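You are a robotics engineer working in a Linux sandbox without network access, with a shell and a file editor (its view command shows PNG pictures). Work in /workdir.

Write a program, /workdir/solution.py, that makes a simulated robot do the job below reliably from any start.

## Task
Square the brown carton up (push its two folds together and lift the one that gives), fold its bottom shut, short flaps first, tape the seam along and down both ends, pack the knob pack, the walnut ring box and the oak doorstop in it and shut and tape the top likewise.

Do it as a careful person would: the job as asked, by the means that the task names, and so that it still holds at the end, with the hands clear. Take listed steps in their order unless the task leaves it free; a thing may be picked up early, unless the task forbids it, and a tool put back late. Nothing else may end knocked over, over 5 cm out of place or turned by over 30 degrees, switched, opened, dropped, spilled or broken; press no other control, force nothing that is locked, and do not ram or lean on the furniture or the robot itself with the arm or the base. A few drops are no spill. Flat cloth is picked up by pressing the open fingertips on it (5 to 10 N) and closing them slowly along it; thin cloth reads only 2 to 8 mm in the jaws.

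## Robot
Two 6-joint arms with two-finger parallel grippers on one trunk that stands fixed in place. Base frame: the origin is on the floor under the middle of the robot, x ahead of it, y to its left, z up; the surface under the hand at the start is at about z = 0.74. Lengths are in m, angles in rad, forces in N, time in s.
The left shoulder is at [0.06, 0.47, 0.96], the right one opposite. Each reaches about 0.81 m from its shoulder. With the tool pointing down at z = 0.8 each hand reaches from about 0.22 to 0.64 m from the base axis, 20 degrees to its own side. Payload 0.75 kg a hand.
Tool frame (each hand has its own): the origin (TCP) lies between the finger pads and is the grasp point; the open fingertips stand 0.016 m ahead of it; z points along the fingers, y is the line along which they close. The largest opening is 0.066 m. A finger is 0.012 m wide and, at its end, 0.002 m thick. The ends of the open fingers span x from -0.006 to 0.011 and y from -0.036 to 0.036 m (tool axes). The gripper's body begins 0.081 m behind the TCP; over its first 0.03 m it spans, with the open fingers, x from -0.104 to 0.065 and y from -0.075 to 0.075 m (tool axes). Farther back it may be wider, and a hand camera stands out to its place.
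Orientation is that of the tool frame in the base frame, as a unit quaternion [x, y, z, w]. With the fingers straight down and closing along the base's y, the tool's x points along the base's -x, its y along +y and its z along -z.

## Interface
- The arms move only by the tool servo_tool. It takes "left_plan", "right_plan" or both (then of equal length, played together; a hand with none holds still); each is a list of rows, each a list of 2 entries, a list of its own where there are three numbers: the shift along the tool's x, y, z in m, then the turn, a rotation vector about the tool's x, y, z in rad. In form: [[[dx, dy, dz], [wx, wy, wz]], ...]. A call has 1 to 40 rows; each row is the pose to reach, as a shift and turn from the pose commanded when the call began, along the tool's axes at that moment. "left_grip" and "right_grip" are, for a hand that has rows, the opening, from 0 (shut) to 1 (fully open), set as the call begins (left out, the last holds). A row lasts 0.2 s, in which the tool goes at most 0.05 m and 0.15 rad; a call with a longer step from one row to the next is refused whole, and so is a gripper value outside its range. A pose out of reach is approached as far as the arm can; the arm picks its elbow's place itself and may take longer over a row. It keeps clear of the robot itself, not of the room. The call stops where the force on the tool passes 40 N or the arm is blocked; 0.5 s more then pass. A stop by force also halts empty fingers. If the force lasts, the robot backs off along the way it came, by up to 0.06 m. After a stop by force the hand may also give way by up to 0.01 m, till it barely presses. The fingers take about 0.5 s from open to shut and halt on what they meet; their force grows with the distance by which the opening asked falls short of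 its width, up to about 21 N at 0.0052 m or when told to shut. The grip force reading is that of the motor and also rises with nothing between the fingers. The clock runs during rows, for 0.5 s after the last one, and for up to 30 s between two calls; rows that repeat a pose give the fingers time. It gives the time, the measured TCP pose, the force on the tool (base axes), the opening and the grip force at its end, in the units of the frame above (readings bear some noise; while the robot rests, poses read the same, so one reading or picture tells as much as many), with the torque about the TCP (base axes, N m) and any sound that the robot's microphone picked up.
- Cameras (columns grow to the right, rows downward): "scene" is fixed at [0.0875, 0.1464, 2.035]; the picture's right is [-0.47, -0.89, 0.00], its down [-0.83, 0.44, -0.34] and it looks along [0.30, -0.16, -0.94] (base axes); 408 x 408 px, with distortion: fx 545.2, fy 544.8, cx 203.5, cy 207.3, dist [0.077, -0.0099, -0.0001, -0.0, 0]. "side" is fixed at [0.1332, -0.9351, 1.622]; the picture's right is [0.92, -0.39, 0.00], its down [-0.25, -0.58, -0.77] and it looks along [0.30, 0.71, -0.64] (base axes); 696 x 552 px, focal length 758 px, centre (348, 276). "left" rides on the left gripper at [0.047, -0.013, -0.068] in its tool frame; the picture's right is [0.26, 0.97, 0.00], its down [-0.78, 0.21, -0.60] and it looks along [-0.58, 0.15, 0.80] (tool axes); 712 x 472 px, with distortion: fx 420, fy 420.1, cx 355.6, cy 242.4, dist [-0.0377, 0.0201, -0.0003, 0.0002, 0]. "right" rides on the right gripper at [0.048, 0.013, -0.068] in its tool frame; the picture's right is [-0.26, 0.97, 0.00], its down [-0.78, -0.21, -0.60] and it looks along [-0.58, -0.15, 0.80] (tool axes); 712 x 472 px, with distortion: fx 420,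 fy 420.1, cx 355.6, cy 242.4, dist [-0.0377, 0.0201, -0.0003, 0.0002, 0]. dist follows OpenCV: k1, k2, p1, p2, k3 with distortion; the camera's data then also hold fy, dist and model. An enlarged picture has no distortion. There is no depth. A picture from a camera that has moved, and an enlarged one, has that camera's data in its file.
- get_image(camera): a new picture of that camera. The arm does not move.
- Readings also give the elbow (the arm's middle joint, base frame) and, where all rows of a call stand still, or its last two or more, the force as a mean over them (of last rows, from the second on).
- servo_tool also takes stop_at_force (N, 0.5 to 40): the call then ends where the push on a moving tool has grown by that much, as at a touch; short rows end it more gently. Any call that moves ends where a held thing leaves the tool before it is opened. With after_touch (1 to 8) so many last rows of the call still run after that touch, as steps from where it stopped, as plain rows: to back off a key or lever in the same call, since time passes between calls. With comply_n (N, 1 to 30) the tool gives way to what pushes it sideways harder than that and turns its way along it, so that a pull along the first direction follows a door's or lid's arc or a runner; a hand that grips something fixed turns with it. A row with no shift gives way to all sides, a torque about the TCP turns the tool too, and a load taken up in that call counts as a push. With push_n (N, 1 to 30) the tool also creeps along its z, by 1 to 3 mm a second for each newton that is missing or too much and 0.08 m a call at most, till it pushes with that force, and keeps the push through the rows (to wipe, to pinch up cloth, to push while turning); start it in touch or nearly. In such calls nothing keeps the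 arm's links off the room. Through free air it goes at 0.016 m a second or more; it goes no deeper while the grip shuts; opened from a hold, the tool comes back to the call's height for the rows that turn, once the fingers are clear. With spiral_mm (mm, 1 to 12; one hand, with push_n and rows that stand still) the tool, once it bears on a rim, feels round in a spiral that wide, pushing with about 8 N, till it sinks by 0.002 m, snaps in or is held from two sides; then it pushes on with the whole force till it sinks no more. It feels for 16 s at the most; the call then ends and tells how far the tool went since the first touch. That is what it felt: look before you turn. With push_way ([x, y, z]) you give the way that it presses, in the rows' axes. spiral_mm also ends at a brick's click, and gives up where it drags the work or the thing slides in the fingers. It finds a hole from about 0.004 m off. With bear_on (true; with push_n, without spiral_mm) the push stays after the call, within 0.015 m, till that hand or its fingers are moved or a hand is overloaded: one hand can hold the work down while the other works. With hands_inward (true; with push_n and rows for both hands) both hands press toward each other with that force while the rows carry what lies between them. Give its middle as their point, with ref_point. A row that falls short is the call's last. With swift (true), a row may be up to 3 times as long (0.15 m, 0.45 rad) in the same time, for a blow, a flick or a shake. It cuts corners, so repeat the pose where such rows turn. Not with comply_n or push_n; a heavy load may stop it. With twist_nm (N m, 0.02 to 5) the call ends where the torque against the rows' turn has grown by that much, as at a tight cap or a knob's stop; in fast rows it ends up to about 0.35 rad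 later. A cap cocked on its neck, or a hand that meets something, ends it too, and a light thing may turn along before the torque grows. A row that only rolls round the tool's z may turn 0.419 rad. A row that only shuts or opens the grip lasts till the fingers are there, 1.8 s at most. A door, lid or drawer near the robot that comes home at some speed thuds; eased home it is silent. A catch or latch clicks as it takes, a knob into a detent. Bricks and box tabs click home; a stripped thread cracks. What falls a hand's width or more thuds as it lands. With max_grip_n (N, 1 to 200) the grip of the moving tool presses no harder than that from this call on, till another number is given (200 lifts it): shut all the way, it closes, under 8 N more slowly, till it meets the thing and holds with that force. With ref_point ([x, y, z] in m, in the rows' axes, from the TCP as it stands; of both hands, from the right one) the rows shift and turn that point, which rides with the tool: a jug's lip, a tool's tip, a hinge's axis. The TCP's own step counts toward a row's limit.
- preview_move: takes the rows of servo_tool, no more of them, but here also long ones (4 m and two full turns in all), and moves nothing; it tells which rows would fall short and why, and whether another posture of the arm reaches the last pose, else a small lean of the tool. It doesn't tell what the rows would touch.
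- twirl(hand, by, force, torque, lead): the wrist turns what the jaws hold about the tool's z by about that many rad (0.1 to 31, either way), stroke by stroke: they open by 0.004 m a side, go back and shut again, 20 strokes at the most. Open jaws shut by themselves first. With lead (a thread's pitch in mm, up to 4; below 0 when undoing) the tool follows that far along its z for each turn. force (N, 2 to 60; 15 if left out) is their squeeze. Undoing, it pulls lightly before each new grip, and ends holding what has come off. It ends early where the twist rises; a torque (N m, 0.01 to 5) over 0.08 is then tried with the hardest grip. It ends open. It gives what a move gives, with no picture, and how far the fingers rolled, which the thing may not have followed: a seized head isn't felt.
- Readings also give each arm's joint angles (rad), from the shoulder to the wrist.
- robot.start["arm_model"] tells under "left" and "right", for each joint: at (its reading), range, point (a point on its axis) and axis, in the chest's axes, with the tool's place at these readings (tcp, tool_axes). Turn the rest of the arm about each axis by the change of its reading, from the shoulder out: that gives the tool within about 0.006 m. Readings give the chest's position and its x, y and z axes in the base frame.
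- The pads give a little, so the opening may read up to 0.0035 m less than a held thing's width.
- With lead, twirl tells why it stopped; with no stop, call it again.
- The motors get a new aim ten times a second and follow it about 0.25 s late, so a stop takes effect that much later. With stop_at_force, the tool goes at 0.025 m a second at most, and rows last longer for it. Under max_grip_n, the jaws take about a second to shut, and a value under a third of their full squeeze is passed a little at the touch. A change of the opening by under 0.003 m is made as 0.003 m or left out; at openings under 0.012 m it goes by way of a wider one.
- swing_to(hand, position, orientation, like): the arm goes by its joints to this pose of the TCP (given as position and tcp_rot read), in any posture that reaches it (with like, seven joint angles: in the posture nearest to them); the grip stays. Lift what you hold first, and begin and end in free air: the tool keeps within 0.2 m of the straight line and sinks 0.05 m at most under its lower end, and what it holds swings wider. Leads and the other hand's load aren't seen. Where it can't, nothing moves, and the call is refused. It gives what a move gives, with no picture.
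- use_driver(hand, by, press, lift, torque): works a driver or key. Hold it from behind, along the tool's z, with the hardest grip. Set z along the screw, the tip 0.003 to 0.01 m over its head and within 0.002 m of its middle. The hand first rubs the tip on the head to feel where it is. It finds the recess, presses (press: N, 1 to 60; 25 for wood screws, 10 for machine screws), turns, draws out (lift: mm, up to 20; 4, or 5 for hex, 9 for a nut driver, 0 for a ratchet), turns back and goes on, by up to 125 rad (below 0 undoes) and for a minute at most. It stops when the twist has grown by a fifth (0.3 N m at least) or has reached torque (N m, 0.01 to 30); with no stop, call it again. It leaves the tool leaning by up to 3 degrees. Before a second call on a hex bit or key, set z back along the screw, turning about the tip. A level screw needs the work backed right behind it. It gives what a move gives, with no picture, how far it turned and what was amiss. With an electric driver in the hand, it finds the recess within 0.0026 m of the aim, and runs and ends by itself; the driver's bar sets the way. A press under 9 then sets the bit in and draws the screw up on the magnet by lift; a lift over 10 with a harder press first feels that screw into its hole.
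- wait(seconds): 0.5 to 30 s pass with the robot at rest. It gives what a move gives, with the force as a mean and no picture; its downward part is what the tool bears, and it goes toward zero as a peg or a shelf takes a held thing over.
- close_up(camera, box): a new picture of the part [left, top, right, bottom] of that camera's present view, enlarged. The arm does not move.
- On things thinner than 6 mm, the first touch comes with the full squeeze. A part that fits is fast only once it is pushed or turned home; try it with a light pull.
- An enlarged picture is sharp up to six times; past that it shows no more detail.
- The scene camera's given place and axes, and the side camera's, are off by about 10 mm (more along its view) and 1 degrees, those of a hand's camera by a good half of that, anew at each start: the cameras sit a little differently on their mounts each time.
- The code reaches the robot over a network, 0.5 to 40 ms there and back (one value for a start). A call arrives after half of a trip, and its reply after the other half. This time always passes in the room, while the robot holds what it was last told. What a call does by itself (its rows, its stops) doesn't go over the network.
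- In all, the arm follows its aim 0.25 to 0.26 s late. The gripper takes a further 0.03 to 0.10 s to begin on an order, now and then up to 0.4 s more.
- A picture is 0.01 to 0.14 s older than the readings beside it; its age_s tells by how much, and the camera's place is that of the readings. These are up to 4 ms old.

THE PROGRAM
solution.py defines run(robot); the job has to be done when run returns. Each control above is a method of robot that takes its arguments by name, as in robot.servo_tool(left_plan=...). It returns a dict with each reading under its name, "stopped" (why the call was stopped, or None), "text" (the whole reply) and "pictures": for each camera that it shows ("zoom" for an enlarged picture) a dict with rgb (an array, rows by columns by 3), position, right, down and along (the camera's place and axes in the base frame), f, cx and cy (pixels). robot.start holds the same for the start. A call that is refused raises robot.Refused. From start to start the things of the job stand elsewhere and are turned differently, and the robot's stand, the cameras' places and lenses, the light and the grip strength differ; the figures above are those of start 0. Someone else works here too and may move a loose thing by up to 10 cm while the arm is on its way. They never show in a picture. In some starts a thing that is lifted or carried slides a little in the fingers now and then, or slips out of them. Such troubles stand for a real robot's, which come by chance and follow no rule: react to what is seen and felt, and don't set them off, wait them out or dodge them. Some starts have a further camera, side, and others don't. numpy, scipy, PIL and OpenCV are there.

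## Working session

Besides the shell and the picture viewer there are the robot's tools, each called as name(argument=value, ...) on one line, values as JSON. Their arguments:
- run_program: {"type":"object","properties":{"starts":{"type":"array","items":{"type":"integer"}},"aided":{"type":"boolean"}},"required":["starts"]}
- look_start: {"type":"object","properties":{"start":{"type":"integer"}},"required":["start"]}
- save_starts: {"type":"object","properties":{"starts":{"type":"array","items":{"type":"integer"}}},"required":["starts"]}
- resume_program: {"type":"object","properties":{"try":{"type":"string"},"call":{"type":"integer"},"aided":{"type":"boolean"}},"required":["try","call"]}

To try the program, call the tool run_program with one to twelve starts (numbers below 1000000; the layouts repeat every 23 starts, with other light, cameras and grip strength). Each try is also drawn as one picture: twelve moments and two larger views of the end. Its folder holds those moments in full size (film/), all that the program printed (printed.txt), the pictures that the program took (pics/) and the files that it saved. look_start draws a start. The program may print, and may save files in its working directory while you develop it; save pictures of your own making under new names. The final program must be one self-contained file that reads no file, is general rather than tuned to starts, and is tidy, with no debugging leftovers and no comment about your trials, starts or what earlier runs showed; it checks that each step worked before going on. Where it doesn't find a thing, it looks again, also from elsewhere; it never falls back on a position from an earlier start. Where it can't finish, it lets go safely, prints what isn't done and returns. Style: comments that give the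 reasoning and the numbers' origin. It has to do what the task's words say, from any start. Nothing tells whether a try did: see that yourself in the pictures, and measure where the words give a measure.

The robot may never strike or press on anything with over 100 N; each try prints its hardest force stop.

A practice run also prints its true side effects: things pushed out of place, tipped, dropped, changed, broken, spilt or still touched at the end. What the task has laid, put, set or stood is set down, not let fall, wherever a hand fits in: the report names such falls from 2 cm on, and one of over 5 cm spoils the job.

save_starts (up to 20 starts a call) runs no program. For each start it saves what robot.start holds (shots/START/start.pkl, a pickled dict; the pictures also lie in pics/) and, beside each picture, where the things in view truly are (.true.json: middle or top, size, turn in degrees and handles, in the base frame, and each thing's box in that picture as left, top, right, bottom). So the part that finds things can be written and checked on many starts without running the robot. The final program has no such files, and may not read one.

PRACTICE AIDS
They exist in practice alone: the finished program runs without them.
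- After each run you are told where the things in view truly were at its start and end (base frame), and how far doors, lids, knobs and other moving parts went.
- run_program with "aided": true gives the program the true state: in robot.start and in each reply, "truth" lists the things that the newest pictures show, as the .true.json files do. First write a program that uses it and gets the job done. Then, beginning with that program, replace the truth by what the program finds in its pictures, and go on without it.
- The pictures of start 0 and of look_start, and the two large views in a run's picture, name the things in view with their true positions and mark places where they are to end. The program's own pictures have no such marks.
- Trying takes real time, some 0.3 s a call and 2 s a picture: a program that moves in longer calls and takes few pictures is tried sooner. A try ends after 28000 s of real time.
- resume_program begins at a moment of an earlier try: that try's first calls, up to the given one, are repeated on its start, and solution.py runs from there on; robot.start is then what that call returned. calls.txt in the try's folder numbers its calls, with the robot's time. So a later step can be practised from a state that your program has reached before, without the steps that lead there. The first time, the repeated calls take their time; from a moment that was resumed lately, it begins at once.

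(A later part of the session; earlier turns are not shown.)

```bash
cd /workdir; ls; wc -l src/*.py dev/*.py; nproc
```

```text
__pycache__
dev
pics
runs
shots
solution.py
src
start0
   406 src/a_core.py
   168 src/b_view.py
   137 src/c_cal.py
   130 src/d_things.py
    86 src/e_look.py
   202 src/f_items.py
   141 src/g_square.py
   168 src/h_flip.py
    91 src/i_flaps.py
   166 src/j_tape.py
    57 src/k_pack.py
    67 src/z_job.py
    91 dev/base.py
    51 dev/cam.py
    91 dev/dry.py
    15 dev/e1.py
    21 dev/e10.py
    11 dev/e11.py
    12 dev/e12.py
    17 dev/e13.py
    20 dev/e14.py
    16 dev/e15.py
    26 dev/e16.py
     8 dev/e17.py
    16 dev/e18.py
    20 dev/e19.py
    16 dev/e2.py
    33 dev/e20.py
    24 dev/e21.py
    23 dev/e22.py
    21 dev/e23.py
    14 dev/e24.py
    19 dev/e25.py
    24 dev/e26.py
    21 dev/e27.py
    16 dev/e28.py
    20 dev/e29.py
    14 dev/e3.py
    15 dev/e30.py
    25 dev/e31.py
    20 dev/e32.py
    13 dev/e33.py
    20 dev/e34.py
    19 dev/e35.py
    15 dev/e36.py
    23 dev/e37.py
    29 dev/e38.py
    24 dev/e39.py
    16 dev/e4.py
    20 dev/e40.py
     7 dev/e41.py
    13 dev/e42.py
    20 dev/e43.py
     7 dev/e44.py
    24 dev/e45.py
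    27 dev/e46.py
    15 dev/e5.py
     5 dev/e6.py
    16 dev/e7.py
    16 dev/e8.py
    21 dev/e9.py
     4 dev/ed.py
    16 dev/fake.py
    42 dev/fite.py
    27 dev/fitk.py
    18 dev/fitt.py
     4 dev/full.py
   126 dev/harness.py
   214 dev/kin.py
    15 dev/lay.py
    28 dev/ld.py
  1819 dev/lib.py
     9 dev/mm.py
    11 dev/mont.py
    13 dev/p1.py
    15 dev/p2.py
    10 dev/p3.py
    16 dev/p4.py
    11 dev/p5.py
     9 dev/plan.py
    17 dev/rect.py
    13 dev/sees.py
    45 dev/sim.py
     9 dev/t1.py
    15 dev/t2.py
    20 dev/t3.py
     9 dev/t4.py
    10 dev/t5.py
     4 dev/t6.py
    25 dev/t7.py
    15 dev/t8.py
     9 dev/t9.py
    12 dev/tab.py
    14 dev/tru.py
     7 dev/txt.py
    12 dev/x1.py
     5 dev/x2.py
     4 dev/x3.py
     7 dev/x4.py
  5548 total
2
```

```bash
cd /workdir; cat src/a_core.py
```

```text
"""Squares up a flat carton, shuts and tapes its bottom, packs three things, shuts and tapes its top.

Lengths are in metres. Poses are 4 x 4 matrices; a hand's pose is that of the point between its
fingertips, with the tool's axes. Joint angles are in radians, all other angles in degrees.
"""
import itertools
from collections import namedtuple
from contextlib import suppress
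from functools import partial

import cv2
import numpy as np
from scipy.optimize import least_squares
from scipy.spatial.transform import Rotation

TABLE = 0.74        # height of the table top; both hands feel for it, which ties all heights to it
TIP = 0.016         # the fingertips stand this far ahead of the TCP
FULL_OPEN = 0.066


class Failed(Exception):
    """A step did not have the effect that it should have."""


# ---------------------------------------------------------------------------------------- geometry

def shift(x=0.0, y=0.0, z=0.0):
    pose = np.eye(4)
    pose[:3, 3] = x, y, z
    return pose


def motion(offset, rotvec):
    pose = shift(*offset)
    pose[:3, :3] = cv2.Rodrigues(np.asarray(rotvec, float))[0]
    return pose


def turn_x(angle):
    return motion((0, 0, 0), (np.radians(angle), 0, 0))


def turn_y(angle):
    return motion((0, 0, 0), (0, np.radians(angle), 0))


def turn_z(angle):
    return motion((0, 0, 0), (0, 0, np.radians(angle)))


def on_table(x, y, yaw=0.0):
    return shift(x, y, TABLE) @ turn_z(yaw)


def yaw_of(pose):
    return np.degrees(np.arctan2(pose[1, 0], pose[0, 0]))


def rotvec_of(pose):
    return Rotation.from_matrix(pose[:3, :3]).as_rotvec()


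def place(pose, points):
    return np.asarray(points, float) @ pose[:3, :3].T + pose[:3, 3]


def blend(a, b, share):
    """The pose that lies the given share of the way from a to b."""
    pose = a @ motion((0, 0, 0), share * rotvec_of(inv(a) @ b))
    pose[:3, 3] = a[:3, 3] + share * (b[:3, 3] - a[:3, 3])
    return pose


def distance(a, b):
    """How far apart two poses are, as a length and as an angle in radians."""
    return norm(a[:3, 3] - b[:3, 3]), norm(rotvec_of(inv(a) @ b))


def wrap(angle, period=360.0):
    return (angle + period / 2) % period - period / 2


def sin(angle):
    return np.sin(np.radians(angle))


def cos(angle):
    return np.cos(np.radians(angle))


def block(xs, ys, zs):
    """The corners of a block; its bounds are given in millimetres."""
    return np.array(list(itertools.product(xs, ys, zs)), float) / 1000


inv, norm = np.linalg.inv, np.linalg.norm
DOWN = turn_y(180)  # fingers down and closing along y; the bulky side of the hand points to +x
LEVEL = np.eye(3)[:2]


# -------------------------------------------------------------------------------------------- arms

# The hand as convex solids, measured in pictures of it: finger rail, camera, bulky side, wrist.
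HAND_BODY = [block((-21, 21), (-80, 80), (-122, -95)), block((22, 65), (-26, 26), (-113, -88)),
             block((-125, -22), (-22, 22), (-160, -113)), block((-35, 35), (-35, 35), (-230, -120))]


def fingers(width):
    """The last 45 mm of both fingers, which taper to their tips, as measured in pictures."""
    one = np.vstack([block((-1.4, 8.5), (0.2, 1.3), (0,)), block((-18.3, 17.2), (5.1, 21.5), (-45,))])
    return [(one + (0, width / 2, 0)) * (1, side, 1) for side in (1, -1)]


def whole_fingers(width, start=0.0):
    """Both fingers, generously, from a distance behind their tips up to the rail."""
    one = np.vstack([block((-3 - 0.4 * start, 10 + 0.3 * start), (-1, 3 + 0.5 * start), (1 - start,)),
                     block((-30, 30), (-1, 38), (-70, -95))])
    return [(one + (0, width / 2, 0)) * (1, side, 1) for side in (1, -1)]


def hand_at(pose, width):
    return [place(pose, part) for part in HAND_BODY + whole_fingers(width)]


HAND_POINTS = np.vstack(hand_at(np.eye(4), FULL_OPEN))


class Arm:
    """One arm's kinematics, with the errors of its readings: an offset for each joint and a shift."""

    # Link lengths, and the upper arm's built-in bend, as robot.start["arm_model"] has them.
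    UPPER, FORE, HAND, BEND = 0.3059, 0.3000, 0.1997 + TIP, 0.1974
    REACH = 0.592   # of the wrist; a stretched arm cannot make up for its sag
    STIFFNESS = np.array([72, 225, 220, 95, 140, 30])   # N m per rad, from the joints' lag under known loads

    def __init__(self, name, start):
        self.name = name
        self.side = 1 if name == "left" else -1
        model = start["arm_model"][name]
        self.shoulder = np.add(model["point"][1], start["chest position"])
        self.limits = np.delete(model["range"], 2, axis=0) + (0.02, -0.02)  # joint 3 is a dummy
        self.errors = np.zeros(9)
        self.load = []      # what the hand holds, as solids in its own frame
        self.put_back = None    # the step that returns this to where it was taken from
        self.busy = False   # it holds the work, and must not be parked for a better view
        self.far = 0.615    # the leaflets' stands begin here at the nearest
        self.read(start)
        self.rebase()

    def read(self, reply):
        self.joints = np.delete(reply[self.name + "_joint angles"], 2)
        turned = Rotation.from_quat(reply[self.name + "_tcp_rot"]).as_rotvec()
        self.reading = motion(reply[self.name + "_position"], turned) @ shift(z=TIP)
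        self.width = reply[self.name + "_grip_width"]

    def rebase(self):
        """Takes the measured pose for the commanded one, as the robot does after a stop."""
        self.command = self.reading
        self.aim_at(self.joints)

    def aim_at(self, posture):
        self.goal, self.posture = self.actual(posture), posture
        self.lead = np.zeros(3)     # how far the command has to lie beyond the goal for the hand to get there
        self.force = np.zeros(3)    # what the fingertips are to push with at the goal

    def leaning(self, lean, roll):
        """The hand's attitude, leaning out to its own side. At a roll of 90 its bulky side is outward, at -90 inward."""
        return turn_x(-self.side * lean) @ turn_z(self.side * roll) @ DOWN

    def nominal(self, joints):
        waist, upper, elbow, roll, pitch, spin = np.degrees(joints)
        base = shift(*self.shoulder) @ turn_z(-self.side * waist)
        wrist = (base @ turn_y(upper + np.degrees(self.BEND)) @ shift(z=self.UPPER)
                 @ turn_y(elbow - 90 - np.degrees(self.BEND)) @ shift(x=self.FORE))
        return (wrist @ turn_x(-self.side * roll) @ turn_y(pitch) @ turn_x(-self.side * spin)
                @ turn_y(90) @ shift(z=self.HAND))

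    def actual(self, joints, errors=None):
        errors = self.errors if errors is None else errors
        return shift(*errors[6:]) @ self.nominal(joints + errors[:6])

    @property
    def pose(self):
        return self.actual(self.joints) @ inv(self.nominal(self.joints)) @ self.reading

    def give(self, joints, force):
        """How far the soft joints must be commanded past a posture for the fingertips to push with a force."""
        if not force.any():
            return 0.0
        jacobian = [(self.nominal(joints + step) - self.nominal(joints))[:3, 3] / 1e-5 for step in 1e-5 * np.eye(6)]
        return jacobian @ force / self.STIFFNESS

    def solids(self):
        """The whole arm as convex solids, a little too large, for telling what it hides."""
        pose, bulk = self.pose, block(*[(-48, 48)] * 3)
        waist, upper = np.degrees(self.joints[:2])
        elbow = place(shift(*self.shoulder) @ turn_z(-self.side * waist) @ turn_y(upper + np.degrees(self.BEND)),
                      (0, 0, self.UPPER))
        links = itertools.pairwise([self.shoulder, elbow, place(pose, (0, 0, -self.HAND))])
        return [np.vstack([bulk + a, bulk + b]) for a, b in links] + hand_at(pose, self.width)

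    def wrist(self, pose):
        return pose[:3, 3] - self.HAND * pose[:3, 2] - self.errors[6:] - self.shoulder

    def solutions(self, pose):
        """Both postures (as they would be read) for a pose; one beyond reach gives the stretched arm."""
        wrist = self.wrist(pose)
        span = min(norm(wrist), self.UPPER + self.FORE - 0.004)
        azimuth, rise = np.arctan2(wrist[1], wrist[0]), np.arcsin(wrist[2] / norm(wrist))
        at_shoulder = np.arccos((self.UPPER ** 2 + span ** 2 - self.FORE ** 2) / (2 * self.UPPER * span))
        at_wrist = np.arcsin(np.sin(at_shoulder) * self.UPPER / self.FORE)
        upper, droop = np.pi / 2 - rise - at_shoulder - self.BEND, at_wrist - rise
        rest = inv(turn_z(np.degrees(azimuth)) @ turn_y(np.degrees(droop))) @ pose @ turn_y(-90)
        found = []
        for flip in (1, -1):
            roll = np.arctan2(flip * rest[1, 0], -flip * rest[2, 0])
            spin = np.arctan2(flip * rest[0, 1], flip * rest[0, 2])
            joints = np.array([-self.side * azimuth, upper, droop + np.pi / 2 - upper, -self.side * roll,
                               flip * np.arccos(np.clip(rest[0, 0], -1, 1)), -self.side * spin])
            found.append(wrap(joints - self.errors[:6], 2 * np.pi))
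        return found

    def follow(self, poses, posture, slack):
        """The postures that lead through neighbouring poses from the given one on."""
        path = []
        for pose in poses:
            turns = [wrap(joints - posture, 2 * np.pi) for joints in self.solutions(pose)]
            posture = np.clip(posture + min(turns, key=norm), *self.limits.T)
            short, askew = distance(self.actual(posture), pose)
            if short > slack or askew > 10 * slack:
                raise Failed(f"the {self.name} arm does not reach {np.round(pose[:3, 3], 3)}")
            path.append(posture)
        return path

    def posture_for(self, poses):
        """The posture from which the arm gets through all poses farthest from its joints' ends, or None."""
        if max(norm(self.wrist(pose)) for pose in poses) > self.REACH:
            return None
        dense = [poses[0]] + interpolate({self: poses[0]}, {self: poses}, 0.03, 0.2)[self]
        best, best_room = None, -np.inf
        for first in self.solutions(poses[0]):
            try:
                path = np.array(self.follow(dense, first, slack=0.002))
            except Failed:
                continue
            room = min((path - self.limits[:, 0])[:, 3:].min(), (self.limits[:, 1] - path)[:, 3:].min())
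            if room > best_room:
                best, best_room = path[0], room
        return best

    def parked(self, wrist):
        """The arm drawn in high and to its own side, out of the scene camera's view of the work."""
        return np.r_[-0.7, -0.65, 2.2, wrist]

    def route(self, end, obstacles):
        """Postures up to `end`, so close to each other that the robot follows the same joint path."""
        def through(*stops):
            return [joints for a, b in itertools.pairwise(stops)
                    for joints in np.linspace(a, b, int(np.abs(b - a).max() / 0.12) + 2)[1:]]

        start = self.posture
        floor = min(TABLE + 0.08, *(self.outline(joints)[:, 2].min() - 0.005 for joints in (start, end)))
        for share in (0, 0.3, 0.6, 1):    # the arm is drawn in no more than it needs to be
            path = through(start, *(joints + share * (self.parked(joints[3:]) - joints) for joints in (start, end)), end)
            if self.stays_clear(path, floor, obstacles):
                break
        return path

    def outline(self, joints):
        return place(self.actual(joints), np.vstack([HAND_POINTS, *self.load]))

    def stays_clear(self, postures, floor, obstacles=()):
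        """Whether hand and load stay above a floor, the robot's stand and upright cylinders, and short of the leaflets.

        Those that face the robot lean back; those that face away overhang to 35 mm behind their foot.
        """
        x, y, z = np.vstack([self.outline(joints) for joints in postures]).T
        return (np.all(z > np.where(x < 0.23, 0.85, floor))
                and np.all((x < self.far + np.minimum(0.005 + 0.45 * (z - TABLE), 0.03)) | (z > 1.03))
                and all(np.all((z > top) | (np.hypot(x - cx, y - cy) > radius)) for cx, cy, radius, top in obstacles))


def interpolate(starts, paths, step, turn):
    """Fills in poses, the same number for each arm, so that none is more than a step from the last."""
    dense = {arm: [starts[arm]] for arm in paths}
    for i in range(max(map(len, paths.values()))):
        legs = {arm: (dense[arm][-1], path[min(i, len(path) - 1)]) for arm, path in paths.items()}
        count = max(np.max(np.divide(distance(*leg), (step, turn))) for leg in legs.values())
        count = max(1, int(np.ceil(count - 1e-6)))
        for arm, leg in legs.items():
            dense[arm] += [blend(*leg, (j + 1) / count) for j in range(count)]
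    return {arm: poses[1:] for arm, poses in dense.items()}


def together(steps):
    """Turns a list of poses for several hands into a path for each hand."""
    return {arm: [poses[arm] for poses in steps] for arm in steps[0]}


class Mover:
    """Moves the hands to true poses, in spite of the readings' errors and the soft joints."""

    def __init__(self, robot):
        self.robot = robot
        self.left, self.right = self.arms = Arm("left", robot.start), Arm("right", robot.start)

    def play(self, postures, grip=None, hold=1, **options):
        """Sends the arms through postures, as rows of tool poses."""
        paths = {arm: [arm.nominal(joints) @ shift(z=-TIP) for joints in path] for arm, path in postures.items()}
        rows = interpolate({arm: arm.command @ shift(z=-TIP) for arm in paths}, paths, 0.048, 0.145)
        rows = {arm: poses + poses[-1:] * hold for arm, poses in rows.items()}
        if grip is not None:
            options.update({arm.name + "_grip": grip[arm] if isinstance(grip, dict) else grip for arm in rows})
        for first in range(0, max(map(len, rows.values())), 40):
            for arm, poses in rows.items():
                steps = [shift(z=TIP) @ inv(arm.command) @ pose for pose in poses[first:first + 40]]
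                options[arm.name + "_plan"] = [[s[:3, 3].tolist(), rotvec_of(s).tolist()] for s in steps]
                arm.command = poses[first:first + 40][-1] @ shift(z=TIP)
            reply = self.robot.servo_tool(**options)
            trouble = reply["stopped"] or next((reply[key] for key in reply if "out of reach" in key), None)
            for arm in self.arms:
                arm.read(reply)
                if reply["stopped"] or any(key.startswith(arm.name) and "out of reach" in key for key in reply):
                    arm.rebase()
            if trouble:
                raise Failed(trouble)

    def move(self, paths, step=0.03, turn=0.12, push=None, **options):
        """Moves straight through true poses; on the way each hand's push changes to the given one, or to none."""
        paths = {arm: path if isinstance(path, list) else [path] for arm, path in paths.items()}
        dense = interpolate({arm: arm.goal for arm in paths}, paths, step, turn)
        postures = {arm: arm.follow([shift(*arm.lead) @ pose for pose in poses], arm.posture, 0.012 + norm(arm.lead))
                    for arm, poses in dense.items()}
        forces = {arm: np.linspace(arm.force, (push or {}).get(arm, np.zeros(3)), len(path) + 1)[1:]
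                  for arm, path in postures.items()}
        self.play({arm: [joints + arm.give(joints, force) for joints, force in zip(path, forces[arm])]
                   for arm, path in postures.items()}, **options)
        for arm, poses in dense.items():
            arm.goal, arm.posture, arm.force = poses[-1], postures[arm][-1], forces[arm][-1]

    def learn(self, arms, axes=np.eye(3), point=(0, 0, 0), within=0.0):
        """Leads from now on by what the hands' point trails along the axes. Returns the arms that trailed."""
        lags = {arm: axes.T @ axes @ (place(arm.goal, point) - place(arm.pose, point)) for arm in arms}
        trailing = [arm for arm in arms if norm(lags[arm]) > within]
        for arm in trailing:
            arm.lead = np.clip(arm.lead + 0.9 * lags[arm], -0.03, 0.03)
        return trailing

    def settle(self, paths, within=0.002, axes=np.eye(3), point=(0, 0, 0), **options):
        """Moves, then corrects along the given axes until the hands' point is where it should be."""
        self.move(paths, **options)
        for _ in range(4):
            trailing = self.learn(paths, axes, point, within)
            if not trailing:
                break
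            self.stay(trailing)

    def stay(self, arms, **options):
        self.move({arm: arm.goal for arm in arms}, push={arm: arm.force for arm in arms}, **options)

    def grip(self, arms, width):
        self.stay(arms, grip=min(width / FULL_OPEN, 1.0), hold=3)

    def rise(self, arms, height, **options):
        self.move({arm: shift(z=height) @ arm.goal for arm in arms}, **options)

    @staticmethod
    def lag(arms):
        return max(distance(arm.pose, arm.goal)[0] for arm in arms)

    def obstacles(self):
        return []

    def swing(self, postures, **options):
        """Goes joint by joint to postures, by way of the parking place where the direct way is unsafe."""
        for arm, end in postures.items():
            if arm.posture[4] * end[4] < 0:
                self.bend_over(arm, end)
        self.play({arm: arm.route(end, self.obstacles()) for arm, end in postures.items()}, **options)
        for arm, end in postures.items():
            arm.aim_at(end)
            if np.abs(arm.joints - end).max() > 0.5:
                arm.rebase()
                raise Failed(f"the {arm.name} arm ended in another posture")

    def bend_over(self, arm, end):
        """Bends the wrist to its other side. Rows of poses cannot lead through a straight wrist."""
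        before, after = (arm.parked((end[3], np.copysign(0.5, joints[4]), end[5])) for joints in (arm.posture, end))
        self.swing({arm: before}, hold=0)
        tcp = arm.nominal(after) @ shift(z=-TIP)
        arm.read(self.robot.swing_to(hand=arm.name, position=tcp[:3, 3].tolist(), like=np.insert(after, 2, 0).tolist(),
                                     orientation=Rotation.from_matrix(tcp[:3, :3]).as_quat().tolist()))
        arm.command, arm.posture = arm.nominal(after), after

    def approach(self, plans, **options):
        """Swings to the first pose of each plan, in a posture that serves for the whole plan."""
        postures = {arm: arm.posture_for(plan) for arm, plan in plans.items()}
        if any(posture is None for posture in postures.values()):
            raise Failed("the work is out of reach")
        self.swing(postures, **options)

    def park(self, *arms):
        away = {arm: arm.parked(arm.posture[3:]) for arm in arms or self.arms if not arm.busy}
        away = {arm: posture for arm, posture in away.items() if np.abs(posture - arm.posture).max() > 0.05}
        if away:
            self.swing(away)
```

```bash
cd /workdir; cat src/b_view.py src/c_cal.py
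```

```text
# ---------------------------------------------------------------------------------------- pictures

# The part of the table that the job's things stand on; much of it is bare at any time.
TABLE_PATCH = np.dstack([*np.meshgrid(np.linspace(0.3, 0.6, 60), np.linspace(-0.55, 0.25, 160)),
                         np.full((160, 60), TABLE)])


class View:
    """A picture with its camera; `fix` takes the camera from its reported pose to its true one."""

    def __init__(self, picture, fix, tint=None, hidden=()):
        self.rgb = cv2.GaussianBlur(picture["rgb"].astype(np.float32), (0, 0), 0.8)
        axes = np.column_stack([picture["right"], picture["down"], picture["along"]])
        self.reported = motion(picture["position"], Rotation.from_matrix(axes).as_rotvec())
        self.pose = fix @ self.reported
        self.focal = np.array([picture["f"], picture.get("fy", picture["f"])])
        self.centre = np.array([picture["cx"], picture["cy"]])
        self.radial = picture.get("dist", (0, 0))[:2]
        self.size = np.array(self.rgb.shape[1::-1])
        self.hidden = [solid for solid in hidden if place(inv(self.pose), solid)[:, 2].min() > 0.02]

        # Log ratios of the channels, taken from those of the grey table, cancel colour cast and shadows.
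        red, green, blue = np.log(self.rgb + 8).transpose(2, 0, 1)
        tones = np.dstack([green, red - blue, red - green])
        pixels = self.project(TABLE_PATCH)
        ground = sample(tones, pixels)[self.shows(pixels)]
        ground = ground if len(ground) > 50 else tones[::8, ::8].reshape(-1, 3)
        ground = ground[ground[:, 0] > np.percentile(ground[:, 0], 85) - 0.5]
        apart = np.abs(ground[:, 1] - (np.percentile(ground[:, 1], 25) if tint is None else tint[0]))
        ground = np.median(ground[apart <= apart.min() + 0.06], axis=0)
        self.tint = ground[1:] if tint is None else tint
        self.light, self.warm, self.red = (tones - np.float32([ground[0], *self.tint])).transpose(2, 0, 1)

    def project(self, points, pose=None):
        local = place(inv(self.pose if pose is None else pose), points)
        flat = local[..., :2] / np.maximum(local[..., 2:], 0.01)
        r2 = np.minimum((flat ** 2).sum(-1, keepdims=True), 2.0)
        return self.centre + self.focal * flat * (1 + self.radial[0] * r2 + self.radial[1] * r2 ** 2)

    def shows(self, pixels, margin=3):
        return np.all((pixels >= margin) & (pixels < self.size - margin), axis=-1)

    def pixel_size(self, point):
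        return place(inv(self.pose), point)[..., 2] / self.focal[0]

    def onto(self, points, height):
        """Where the lines of sight through points meet a level plane."""
        rays = points - self.pose[:3, 3]
        return self.pose[:3, 3] + rays * ((height - self.pose[2, 3]) / rays[..., 2:])

    def mask(self, solids):
        """Which pixels lie within the outline of any of the convex solids."""
        mask = np.zeros(self.rgb.shape[:2], np.uint8)
        for solid in solids:
            cv2.fillConvexPoly(mask, cv2.convexHull(np.int32(self.project(solid) * 16)), 1, shift=4)
        return mask

    def covers(self, solids, pixels):
        return sample(self.mask(solids), pixels[None])[0] > 0


def sample(image, pixels, outside=0.0):
    return cv2.remap(image, pixels.astype(np.float32), None, cv2.INTER_LINEAR, borderValue=outside)


class Edges:
    """Points on the outline of convex solids, each matched to the place nearby where a field drops.

    A field is a picture that is about 1 on the thing looked for and about 0 on the table.
    """

    def __init__(self, view, field, solids, reach, hidden=()):
        corners = np.vstack(solids)
        pixels = view.project(corners)
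        scale = view.pixel_size(corners.mean(0))
        shares, normals, start = [], [], 0
        for solid in solids:
            hull = start + cv2.convexHull(pixels[start:start + len(solid)].astype(np.float32),
                                          returnPoints=False).ravel()
            for a, b in zip(hull, np.roll(hull, -1)):
                along = pixels[b] - pixels[a]
                count = min(int(norm(along) * scale / 0.003 + 0.7), 200)
                for t in (np.arange(count) + 0.5) / max(count, 1):
                    shares.append(np.bincount([a, b], [1 - t, t], len(corners)))
                    normals.append(np.array([along[1], -along[0]]) / norm(along))
            start += len(solid)
        shares, normals = np.array(shares), np.array(normals)
        points = view.project(shares @ corners)
        beside = points + normals * max(0.002 / scale, 3)
        outline = ~view.covers(solids, beside)
        free = outline & view.shows(points, 6) & ~view.covers([*view.hidden, *hidden], beside)
        self.expected, self.in_sight = int(free.sum()), free.sum() / max(outline.sum(), 1)

        # The drop across 3 pixels to either side, at each offset along the outward normal.
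        offsets = np.arange(-int(reach / scale) - 5, int(reach / scale) + 6)
        lines = points[:, None] + offsets[:, None] * normals[:, None]
        aside = normals[:, None, ::-1] * (1.5, -1.5)
        profile = sum(sample(field, lines + k * aside, np.nan) for k in (-1, 0, 1)) / 3
        drop = np.nan_to_num(cv2.filter2D(profile, -1, np.array([[1, 2, 2, 0, -2, -2, -1]]) / 5))
        weight = 1 - 0.5 * (offsets / offsets[-1]) ** 2
        best = 4 + np.argmax((drop * weight)[:, 4:-4], axis=1)
        before, peak, after = (drop[np.arange(len(best)), best + k] for k in (-1, 0, 1))
        keep = free & (peak > 0.2) & (peak >= np.maximum(before, after))
        offset = offsets[best] + 0.5 * (after - before) / np.maximum(2 * peak - before - after, 1e-6)
        self.view, self.scale = view, scale
        self.shares, self.normals = shares[keep], normals[keep]
        self.found = (points + offset[:, None] * normals)[keep]

    def gaps(self, solids, camera=None):
        """How far the solids' outline lies from the edges found, in millimetres."""
        pixels = self.view.project(self.shares @ np.vstack(solids), camera)
        return ((pixels - self.found) * self.normals).sum(1) * self.scale * 1000

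    def support(self, solids, within=2.0):
        """The share of the outline that the picture bears out."""
        return (np.abs(self.gaps(solids)) < within).sum() / max(self.expected, 1)


def robust(gaps, scale=1.0):
    """Residuals whose squares level off, so that stray edges have little say."""
    return np.sign(gaps) * scale * np.sqrt(np.log1p((gaps / scale) ** 2))


def fit(views, field, shape, guess, spread, reaches=(0.012, 0.006, 0.003)):
    """Adjusts the numbers that `shape` takes until its outline lies on the pictures' edges.

    Returns them with the share of the visible outline that agrees and the share that is visible.
    """
    def residuals(steps, scale):
        solids = shape(guess + steps * spread)
        return np.concatenate([steps] + [robust(e.gaps(solids), scale) / scale for e in edges])

    steps = np.zeros(len(guess))
    for reach in reaches:
        edges = [Edges(view, field(view), shape(guess + steps * spread), reach) for view in views]
        steps = least_squares(residuals, steps, args=(300 * reach,), max_nfev=15).x
    found = guess + steps * spread
    support = np.average([e.support(shape(found)) for e in edges], weights=[e.expected + 1 for e in edges])
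    return found, support, max(e.in_sight for e in edges)


def search(view, field, solids, centre, extent, yaws, grid=0.003):
    """The best coarse match of solids, given about the origin, within an extent of a centre: (score, x, y, yaw).

    The field should be high within the solids and low in a band around them. The picture is laid out
    on a level plane for this, so that the shape looks much the same everywhere.
    """
    corners = np.vstack(solids)
    height = centre[2] + corners[:, 2].mean()
    half = int((1.15 * norm(view.onto(corners + centre, height)[:, :2] - centre[:2], axis=1).max() + 0.015) / grid)
    play = np.int32(np.divide(extent, grid))
    xs, ys = np.meshgrid(*(centre[i] + np.arange(-half - play[i], half + play[i] + 1) * grid for i in (0, 1)))
    field = np.where(view.mask(view.hidden), 0.3, np.clip(field, 0, 1)).astype(np.float32)
    flat = sample(field, view.project(np.dstack([xs, ys, np.full_like(xs, height)])), 0.3)
    band = cv2.getStructuringElement(cv2.MORPH_ELLIPSE, (2 * int(0.008 / grid) + 1,) * 2)
    best = (-np.inf,)
    for yaw in yaws:
        mask = np.zeros((2 * half + 1,) * 2, np.float32)
        for solid in solids:
            shadow = view.onto(place(shift(*centre) @ turn_z(yaw), solid), height)[:, :2] - centre[:2]
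            cv2.fillConvexPoly(mask, cv2.convexHull(np.int32((shadow / grid + half) * 16)), 1, shift=4)
        around = cv2.dilate(mask, band) - mask
        scores = cv2.matchTemplate(flat, mask / mask.sum() - around / around.sum(), cv2.TM_CCORR)
        _, top, _, spot = cv2.minMaxLoc(scores)
        best = max(best, (top, *(centre[:2] + (spot - play) * grid), yaw))
    return best


# ------------------------------------------------------------------------------------- calibration

def darkness(view):
    """The field of the black fingers: the brightest colour channel, on a log scale, from the picture's median."""
    bright = np.log(view.rgb.max(2) + 15)
    return 1.4 * (np.median(bright) - bright)


class Rig(Mover):
    """The arms and the cameras, measured against each other and against the table."""

    # The errors to be expected, after the robot's description: joint offsets and shift; a camera's pose.
    ARM_SPREAD = np.r_[np.radians([0.5, 0.5, 0.5, 2.5, 2.5, 2.5]), [0.006] * 3]
    CAMERA_SPREAD = np.r_[[0.010] * 3, [np.radians(1.0)] * 3]

    def __init__(self, robot):
        super().__init__(robot)
        self.scene_fix, self.tints = np.eye(4), {}
        self.scene = View(robot.start["pictures"]["scene"], self.scene_fix)
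        self.mounts = {arm: np.eye(4) for arm in self.arms}
        self.sightings, self.touches, self.unknowns = [], [], np.zeros(24)

    def view(self, camera, picture, fix):
        view = View(picture, fix, self.tints.get(camera), self.left.solids() + self.right.solids())
        self.tints[camera] = view.tint
        return view

    def overview(self):
        return self.view("scene", self.robot.get_image(camera="scene")["pictures"]["scene"], self.scene_fix)

    def zoom(self, point, size):
        """An enlarged scene picture of a square of the given size about a point."""
        half = min(size / 2 / self.scene.pixel_size(point), self.scene.size.min() / 2)
        u, v = np.clip(self.scene.project(point), half, self.scene.size - half)
        box = [int(round(edge)) for edge in (u - half, v - half, u + half, v + half)]
        return self.view("scene", self.robot.close_up(camera="scene", box=box)["pictures"]["zoom"], self.scene_fix)

    def hand_view(self, arm):
        picture = self.robot.get_image(camera=arm.name)["pictures"][arm.name]
        view = self.view(arm.name, picture, arm.pose @ self.mounts[arm] @ inv(arm.reading))
        view.hidden += [place(arm.pose, np.vstack([tip, tip[:4] + 1.3 * (tip[4:] - tip[:4])]))
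                        for tip in fingers(arm.width)]
        return view

    def calibrate(self):
        """Shows each hand to the scene camera in ten postures and to its own camera, and solves for all errors."""
        self.swing({arm: arm.parked(arm.posture[3:]) for arm in self.arms}, grip=1.0)
        backdrop = self.overview()
        for arm in self.arms:
            self.approach({arm: [shift(0.31, arm.side * 0.1 - 0.1, 0.86) @ DOWN]}, hold=2)
            self.measure_mount(arm)
            for posture in self.showing_postures(arm, backdrop):
                self.swing({arm: posture}, hold=2)
                view = self.zoom(place(arm.pose, (0, 0, -0.02)), 0.2)
                self.sightings.append((arm, arm.joints, inv(arm.nominal(arm.joints)) @ arm.reading, view))
            self.park(arm)
        if self.solve(coarse=True) < 0.5:
            raise Failed("the fingertips are not seen where the arms put them")

    def measure_mount(self, arm):
        """The fingers seem displaced in the hand's own picture by just what its camera is off."""
        def displaced(x):
            return shift(*eye) @ motion(x[:3], x[3:]) @ shift(*-eye)

        view = self.hand_view(arm)
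        eye = place(inv(arm.pose), view.pose[:3, 3])
        view.hidden = [place(arm.pose, root) for root in whole_fingers(FULL_OPEN, 30)]
        tips = [np.vstack([tip[:4], tip[:4] + 0.9 * (tip[4:] - tip[:4])]) for tip in fingers(FULL_OPEN)]
        found, support, _ = fit([view], darkness, lambda x: [place(arm.pose @ displaced(x), tip) for tip in tips],
                                np.zeros(6), 0.6 * self.CAMERA_SPREAD, (0.015, 0.008, 0.004, 0.002))
        if support > 0.6:
            self.mounts[arm] = inv(displaced(found))

    @staticmethod
    def showing_postures(arm, backdrop):
        """Widely spread postures, with the wrist bent either way, that show the fingertips against a light ground."""
        light = cv2.erode(backdrop.light, np.ones((9, 9)))
        spread = np.random.default_rng(0)
        last = arm.posture
        for branch, leans in [(0, (10, 40)), (0, (40, 70))] * 3 + [(1, (65, 95)), (1, (30, 80))] * 2:
            for _ in range(1500):
                x, y, z = spread.uniform((0.28, -0.18, 0.82), (0.52, 0.22, 0.96))
                azimuth, lean, roll = spread.uniform((-50, leans[0], -180), (90, leans[1], 180))
                pose = (shift(x, arm.side * y - 0.04, z) @ turn_z(arm.side * azimuth) @ turn_x(-arm.side * lean)
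                        @ DOWN @ turn_z(roll))
                tips = backdrop.project(place(pose, np.vstack(fingers(FULL_OPEN))))
                if not backdrop.shows(tips, 20).all() or sample(light, tips[None]).min() < -0.5:
                    continue
                posture = arm.solutions(pose)[branch]
                if (np.all((posture > arm.limits[:, 0] + 0.2) & (posture < arm.limits[:, 1] - 0.2))
                        and distance(arm.actual(posture), pose)[0] < 0.001 and abs(posture[4]) > 0.4
                        and norm((posture - last)[3:]) > 0.9 and arm.stays_clear([posture], TABLE + 0.08)
                        and not backdrop.covers([place(pose, part) for part in HAND_BODY], tips).any()):
                    last = posture
                    yield posture
                    break

    def solve(self, coarse=False):
        """Fits arms and scene camera to the sightings and touches. Returns the share of edges that agree."""
        def unpack(x):
            eye = self.scene.reported[:3, 3]
            errors = {arm: x[6 + 9 * i:15 + 9 * i] * self.ARM_SPREAD for i, arm in enumerate(self.arms)}
            step = x[:6] * self.CAMERA_SPREAD
            return shift(*eye) @ motion(step[:3], step[3:]) @ shift(*-eye), errors

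        def poses(records, errors):
            return [arm.actual(joints, errors[arm]) @ trim for arm, joints, trim, *_ in records]

        def residuals(x, scale):
            fix, errors = unpack(x)
            seen = [robust(e.gaps([place(pose, tips)], fix @ e.view.reported), scale) / scale
                    for e, pose in zip(edges, poses(self.sightings, errors))]
            felt = [(place(pose, np.vstack(fingers(0)))[:, 2].min() - TABLE) / 0.0003
                    for pose in poses(self.touches, errors)]
            return np.concatenate([*seen, felt, x])

        tips = np.vstack(fingers(FULL_OPEN))
        for scale in [4.0] * coarse + [1.5, 0.8]:
            fix, errors = unpack(self.unknowns)
            edges = []
            for (*_, view), pose in zip(self.sightings, poses(self.sightings, errors)):
                view.pose, view.hidden = fix @ view.reported, []
                if scale > 2:   # at first the fingers may be centimetres from where they are expected
                    about = [place(pose, tip) - pose[:3, 3] for tip in fingers(FULL_OPEN)]
                    match = search(view, darkness(view), about, pose[:3, 3], (0.05, 0.05), [0], grid=0.002)
                    pose = shift(*(match[1:3] - pose[:2, 3])) @ pose
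                edges.append(Edges(view, darkness(view), [place(pose, tip) for tip in fingers(FULL_OPEN)], 0.005,
                                   [place(pose, part) for part in HAND_BODY + whole_fingers(FULL_OPEN, 42)]))
            self.unknowns = least_squares(residuals, self.unknowns, args=(scale,), max_nfev=25).x
        self.scene_fix, errors = unpack(self.unknowns)
        self.scene.pose = self.scene_fix @ self.scene.reported
        for arm in self.arms:
            arm.errors = errors[arm]
            arm.goal = shift(*-arm.lead) @ arm.actual(arm.posture)
        return np.mean([e.support([place(pose, tips)], 1.0) for e, pose in zip(edges, poses(self.sightings, errors))])
```

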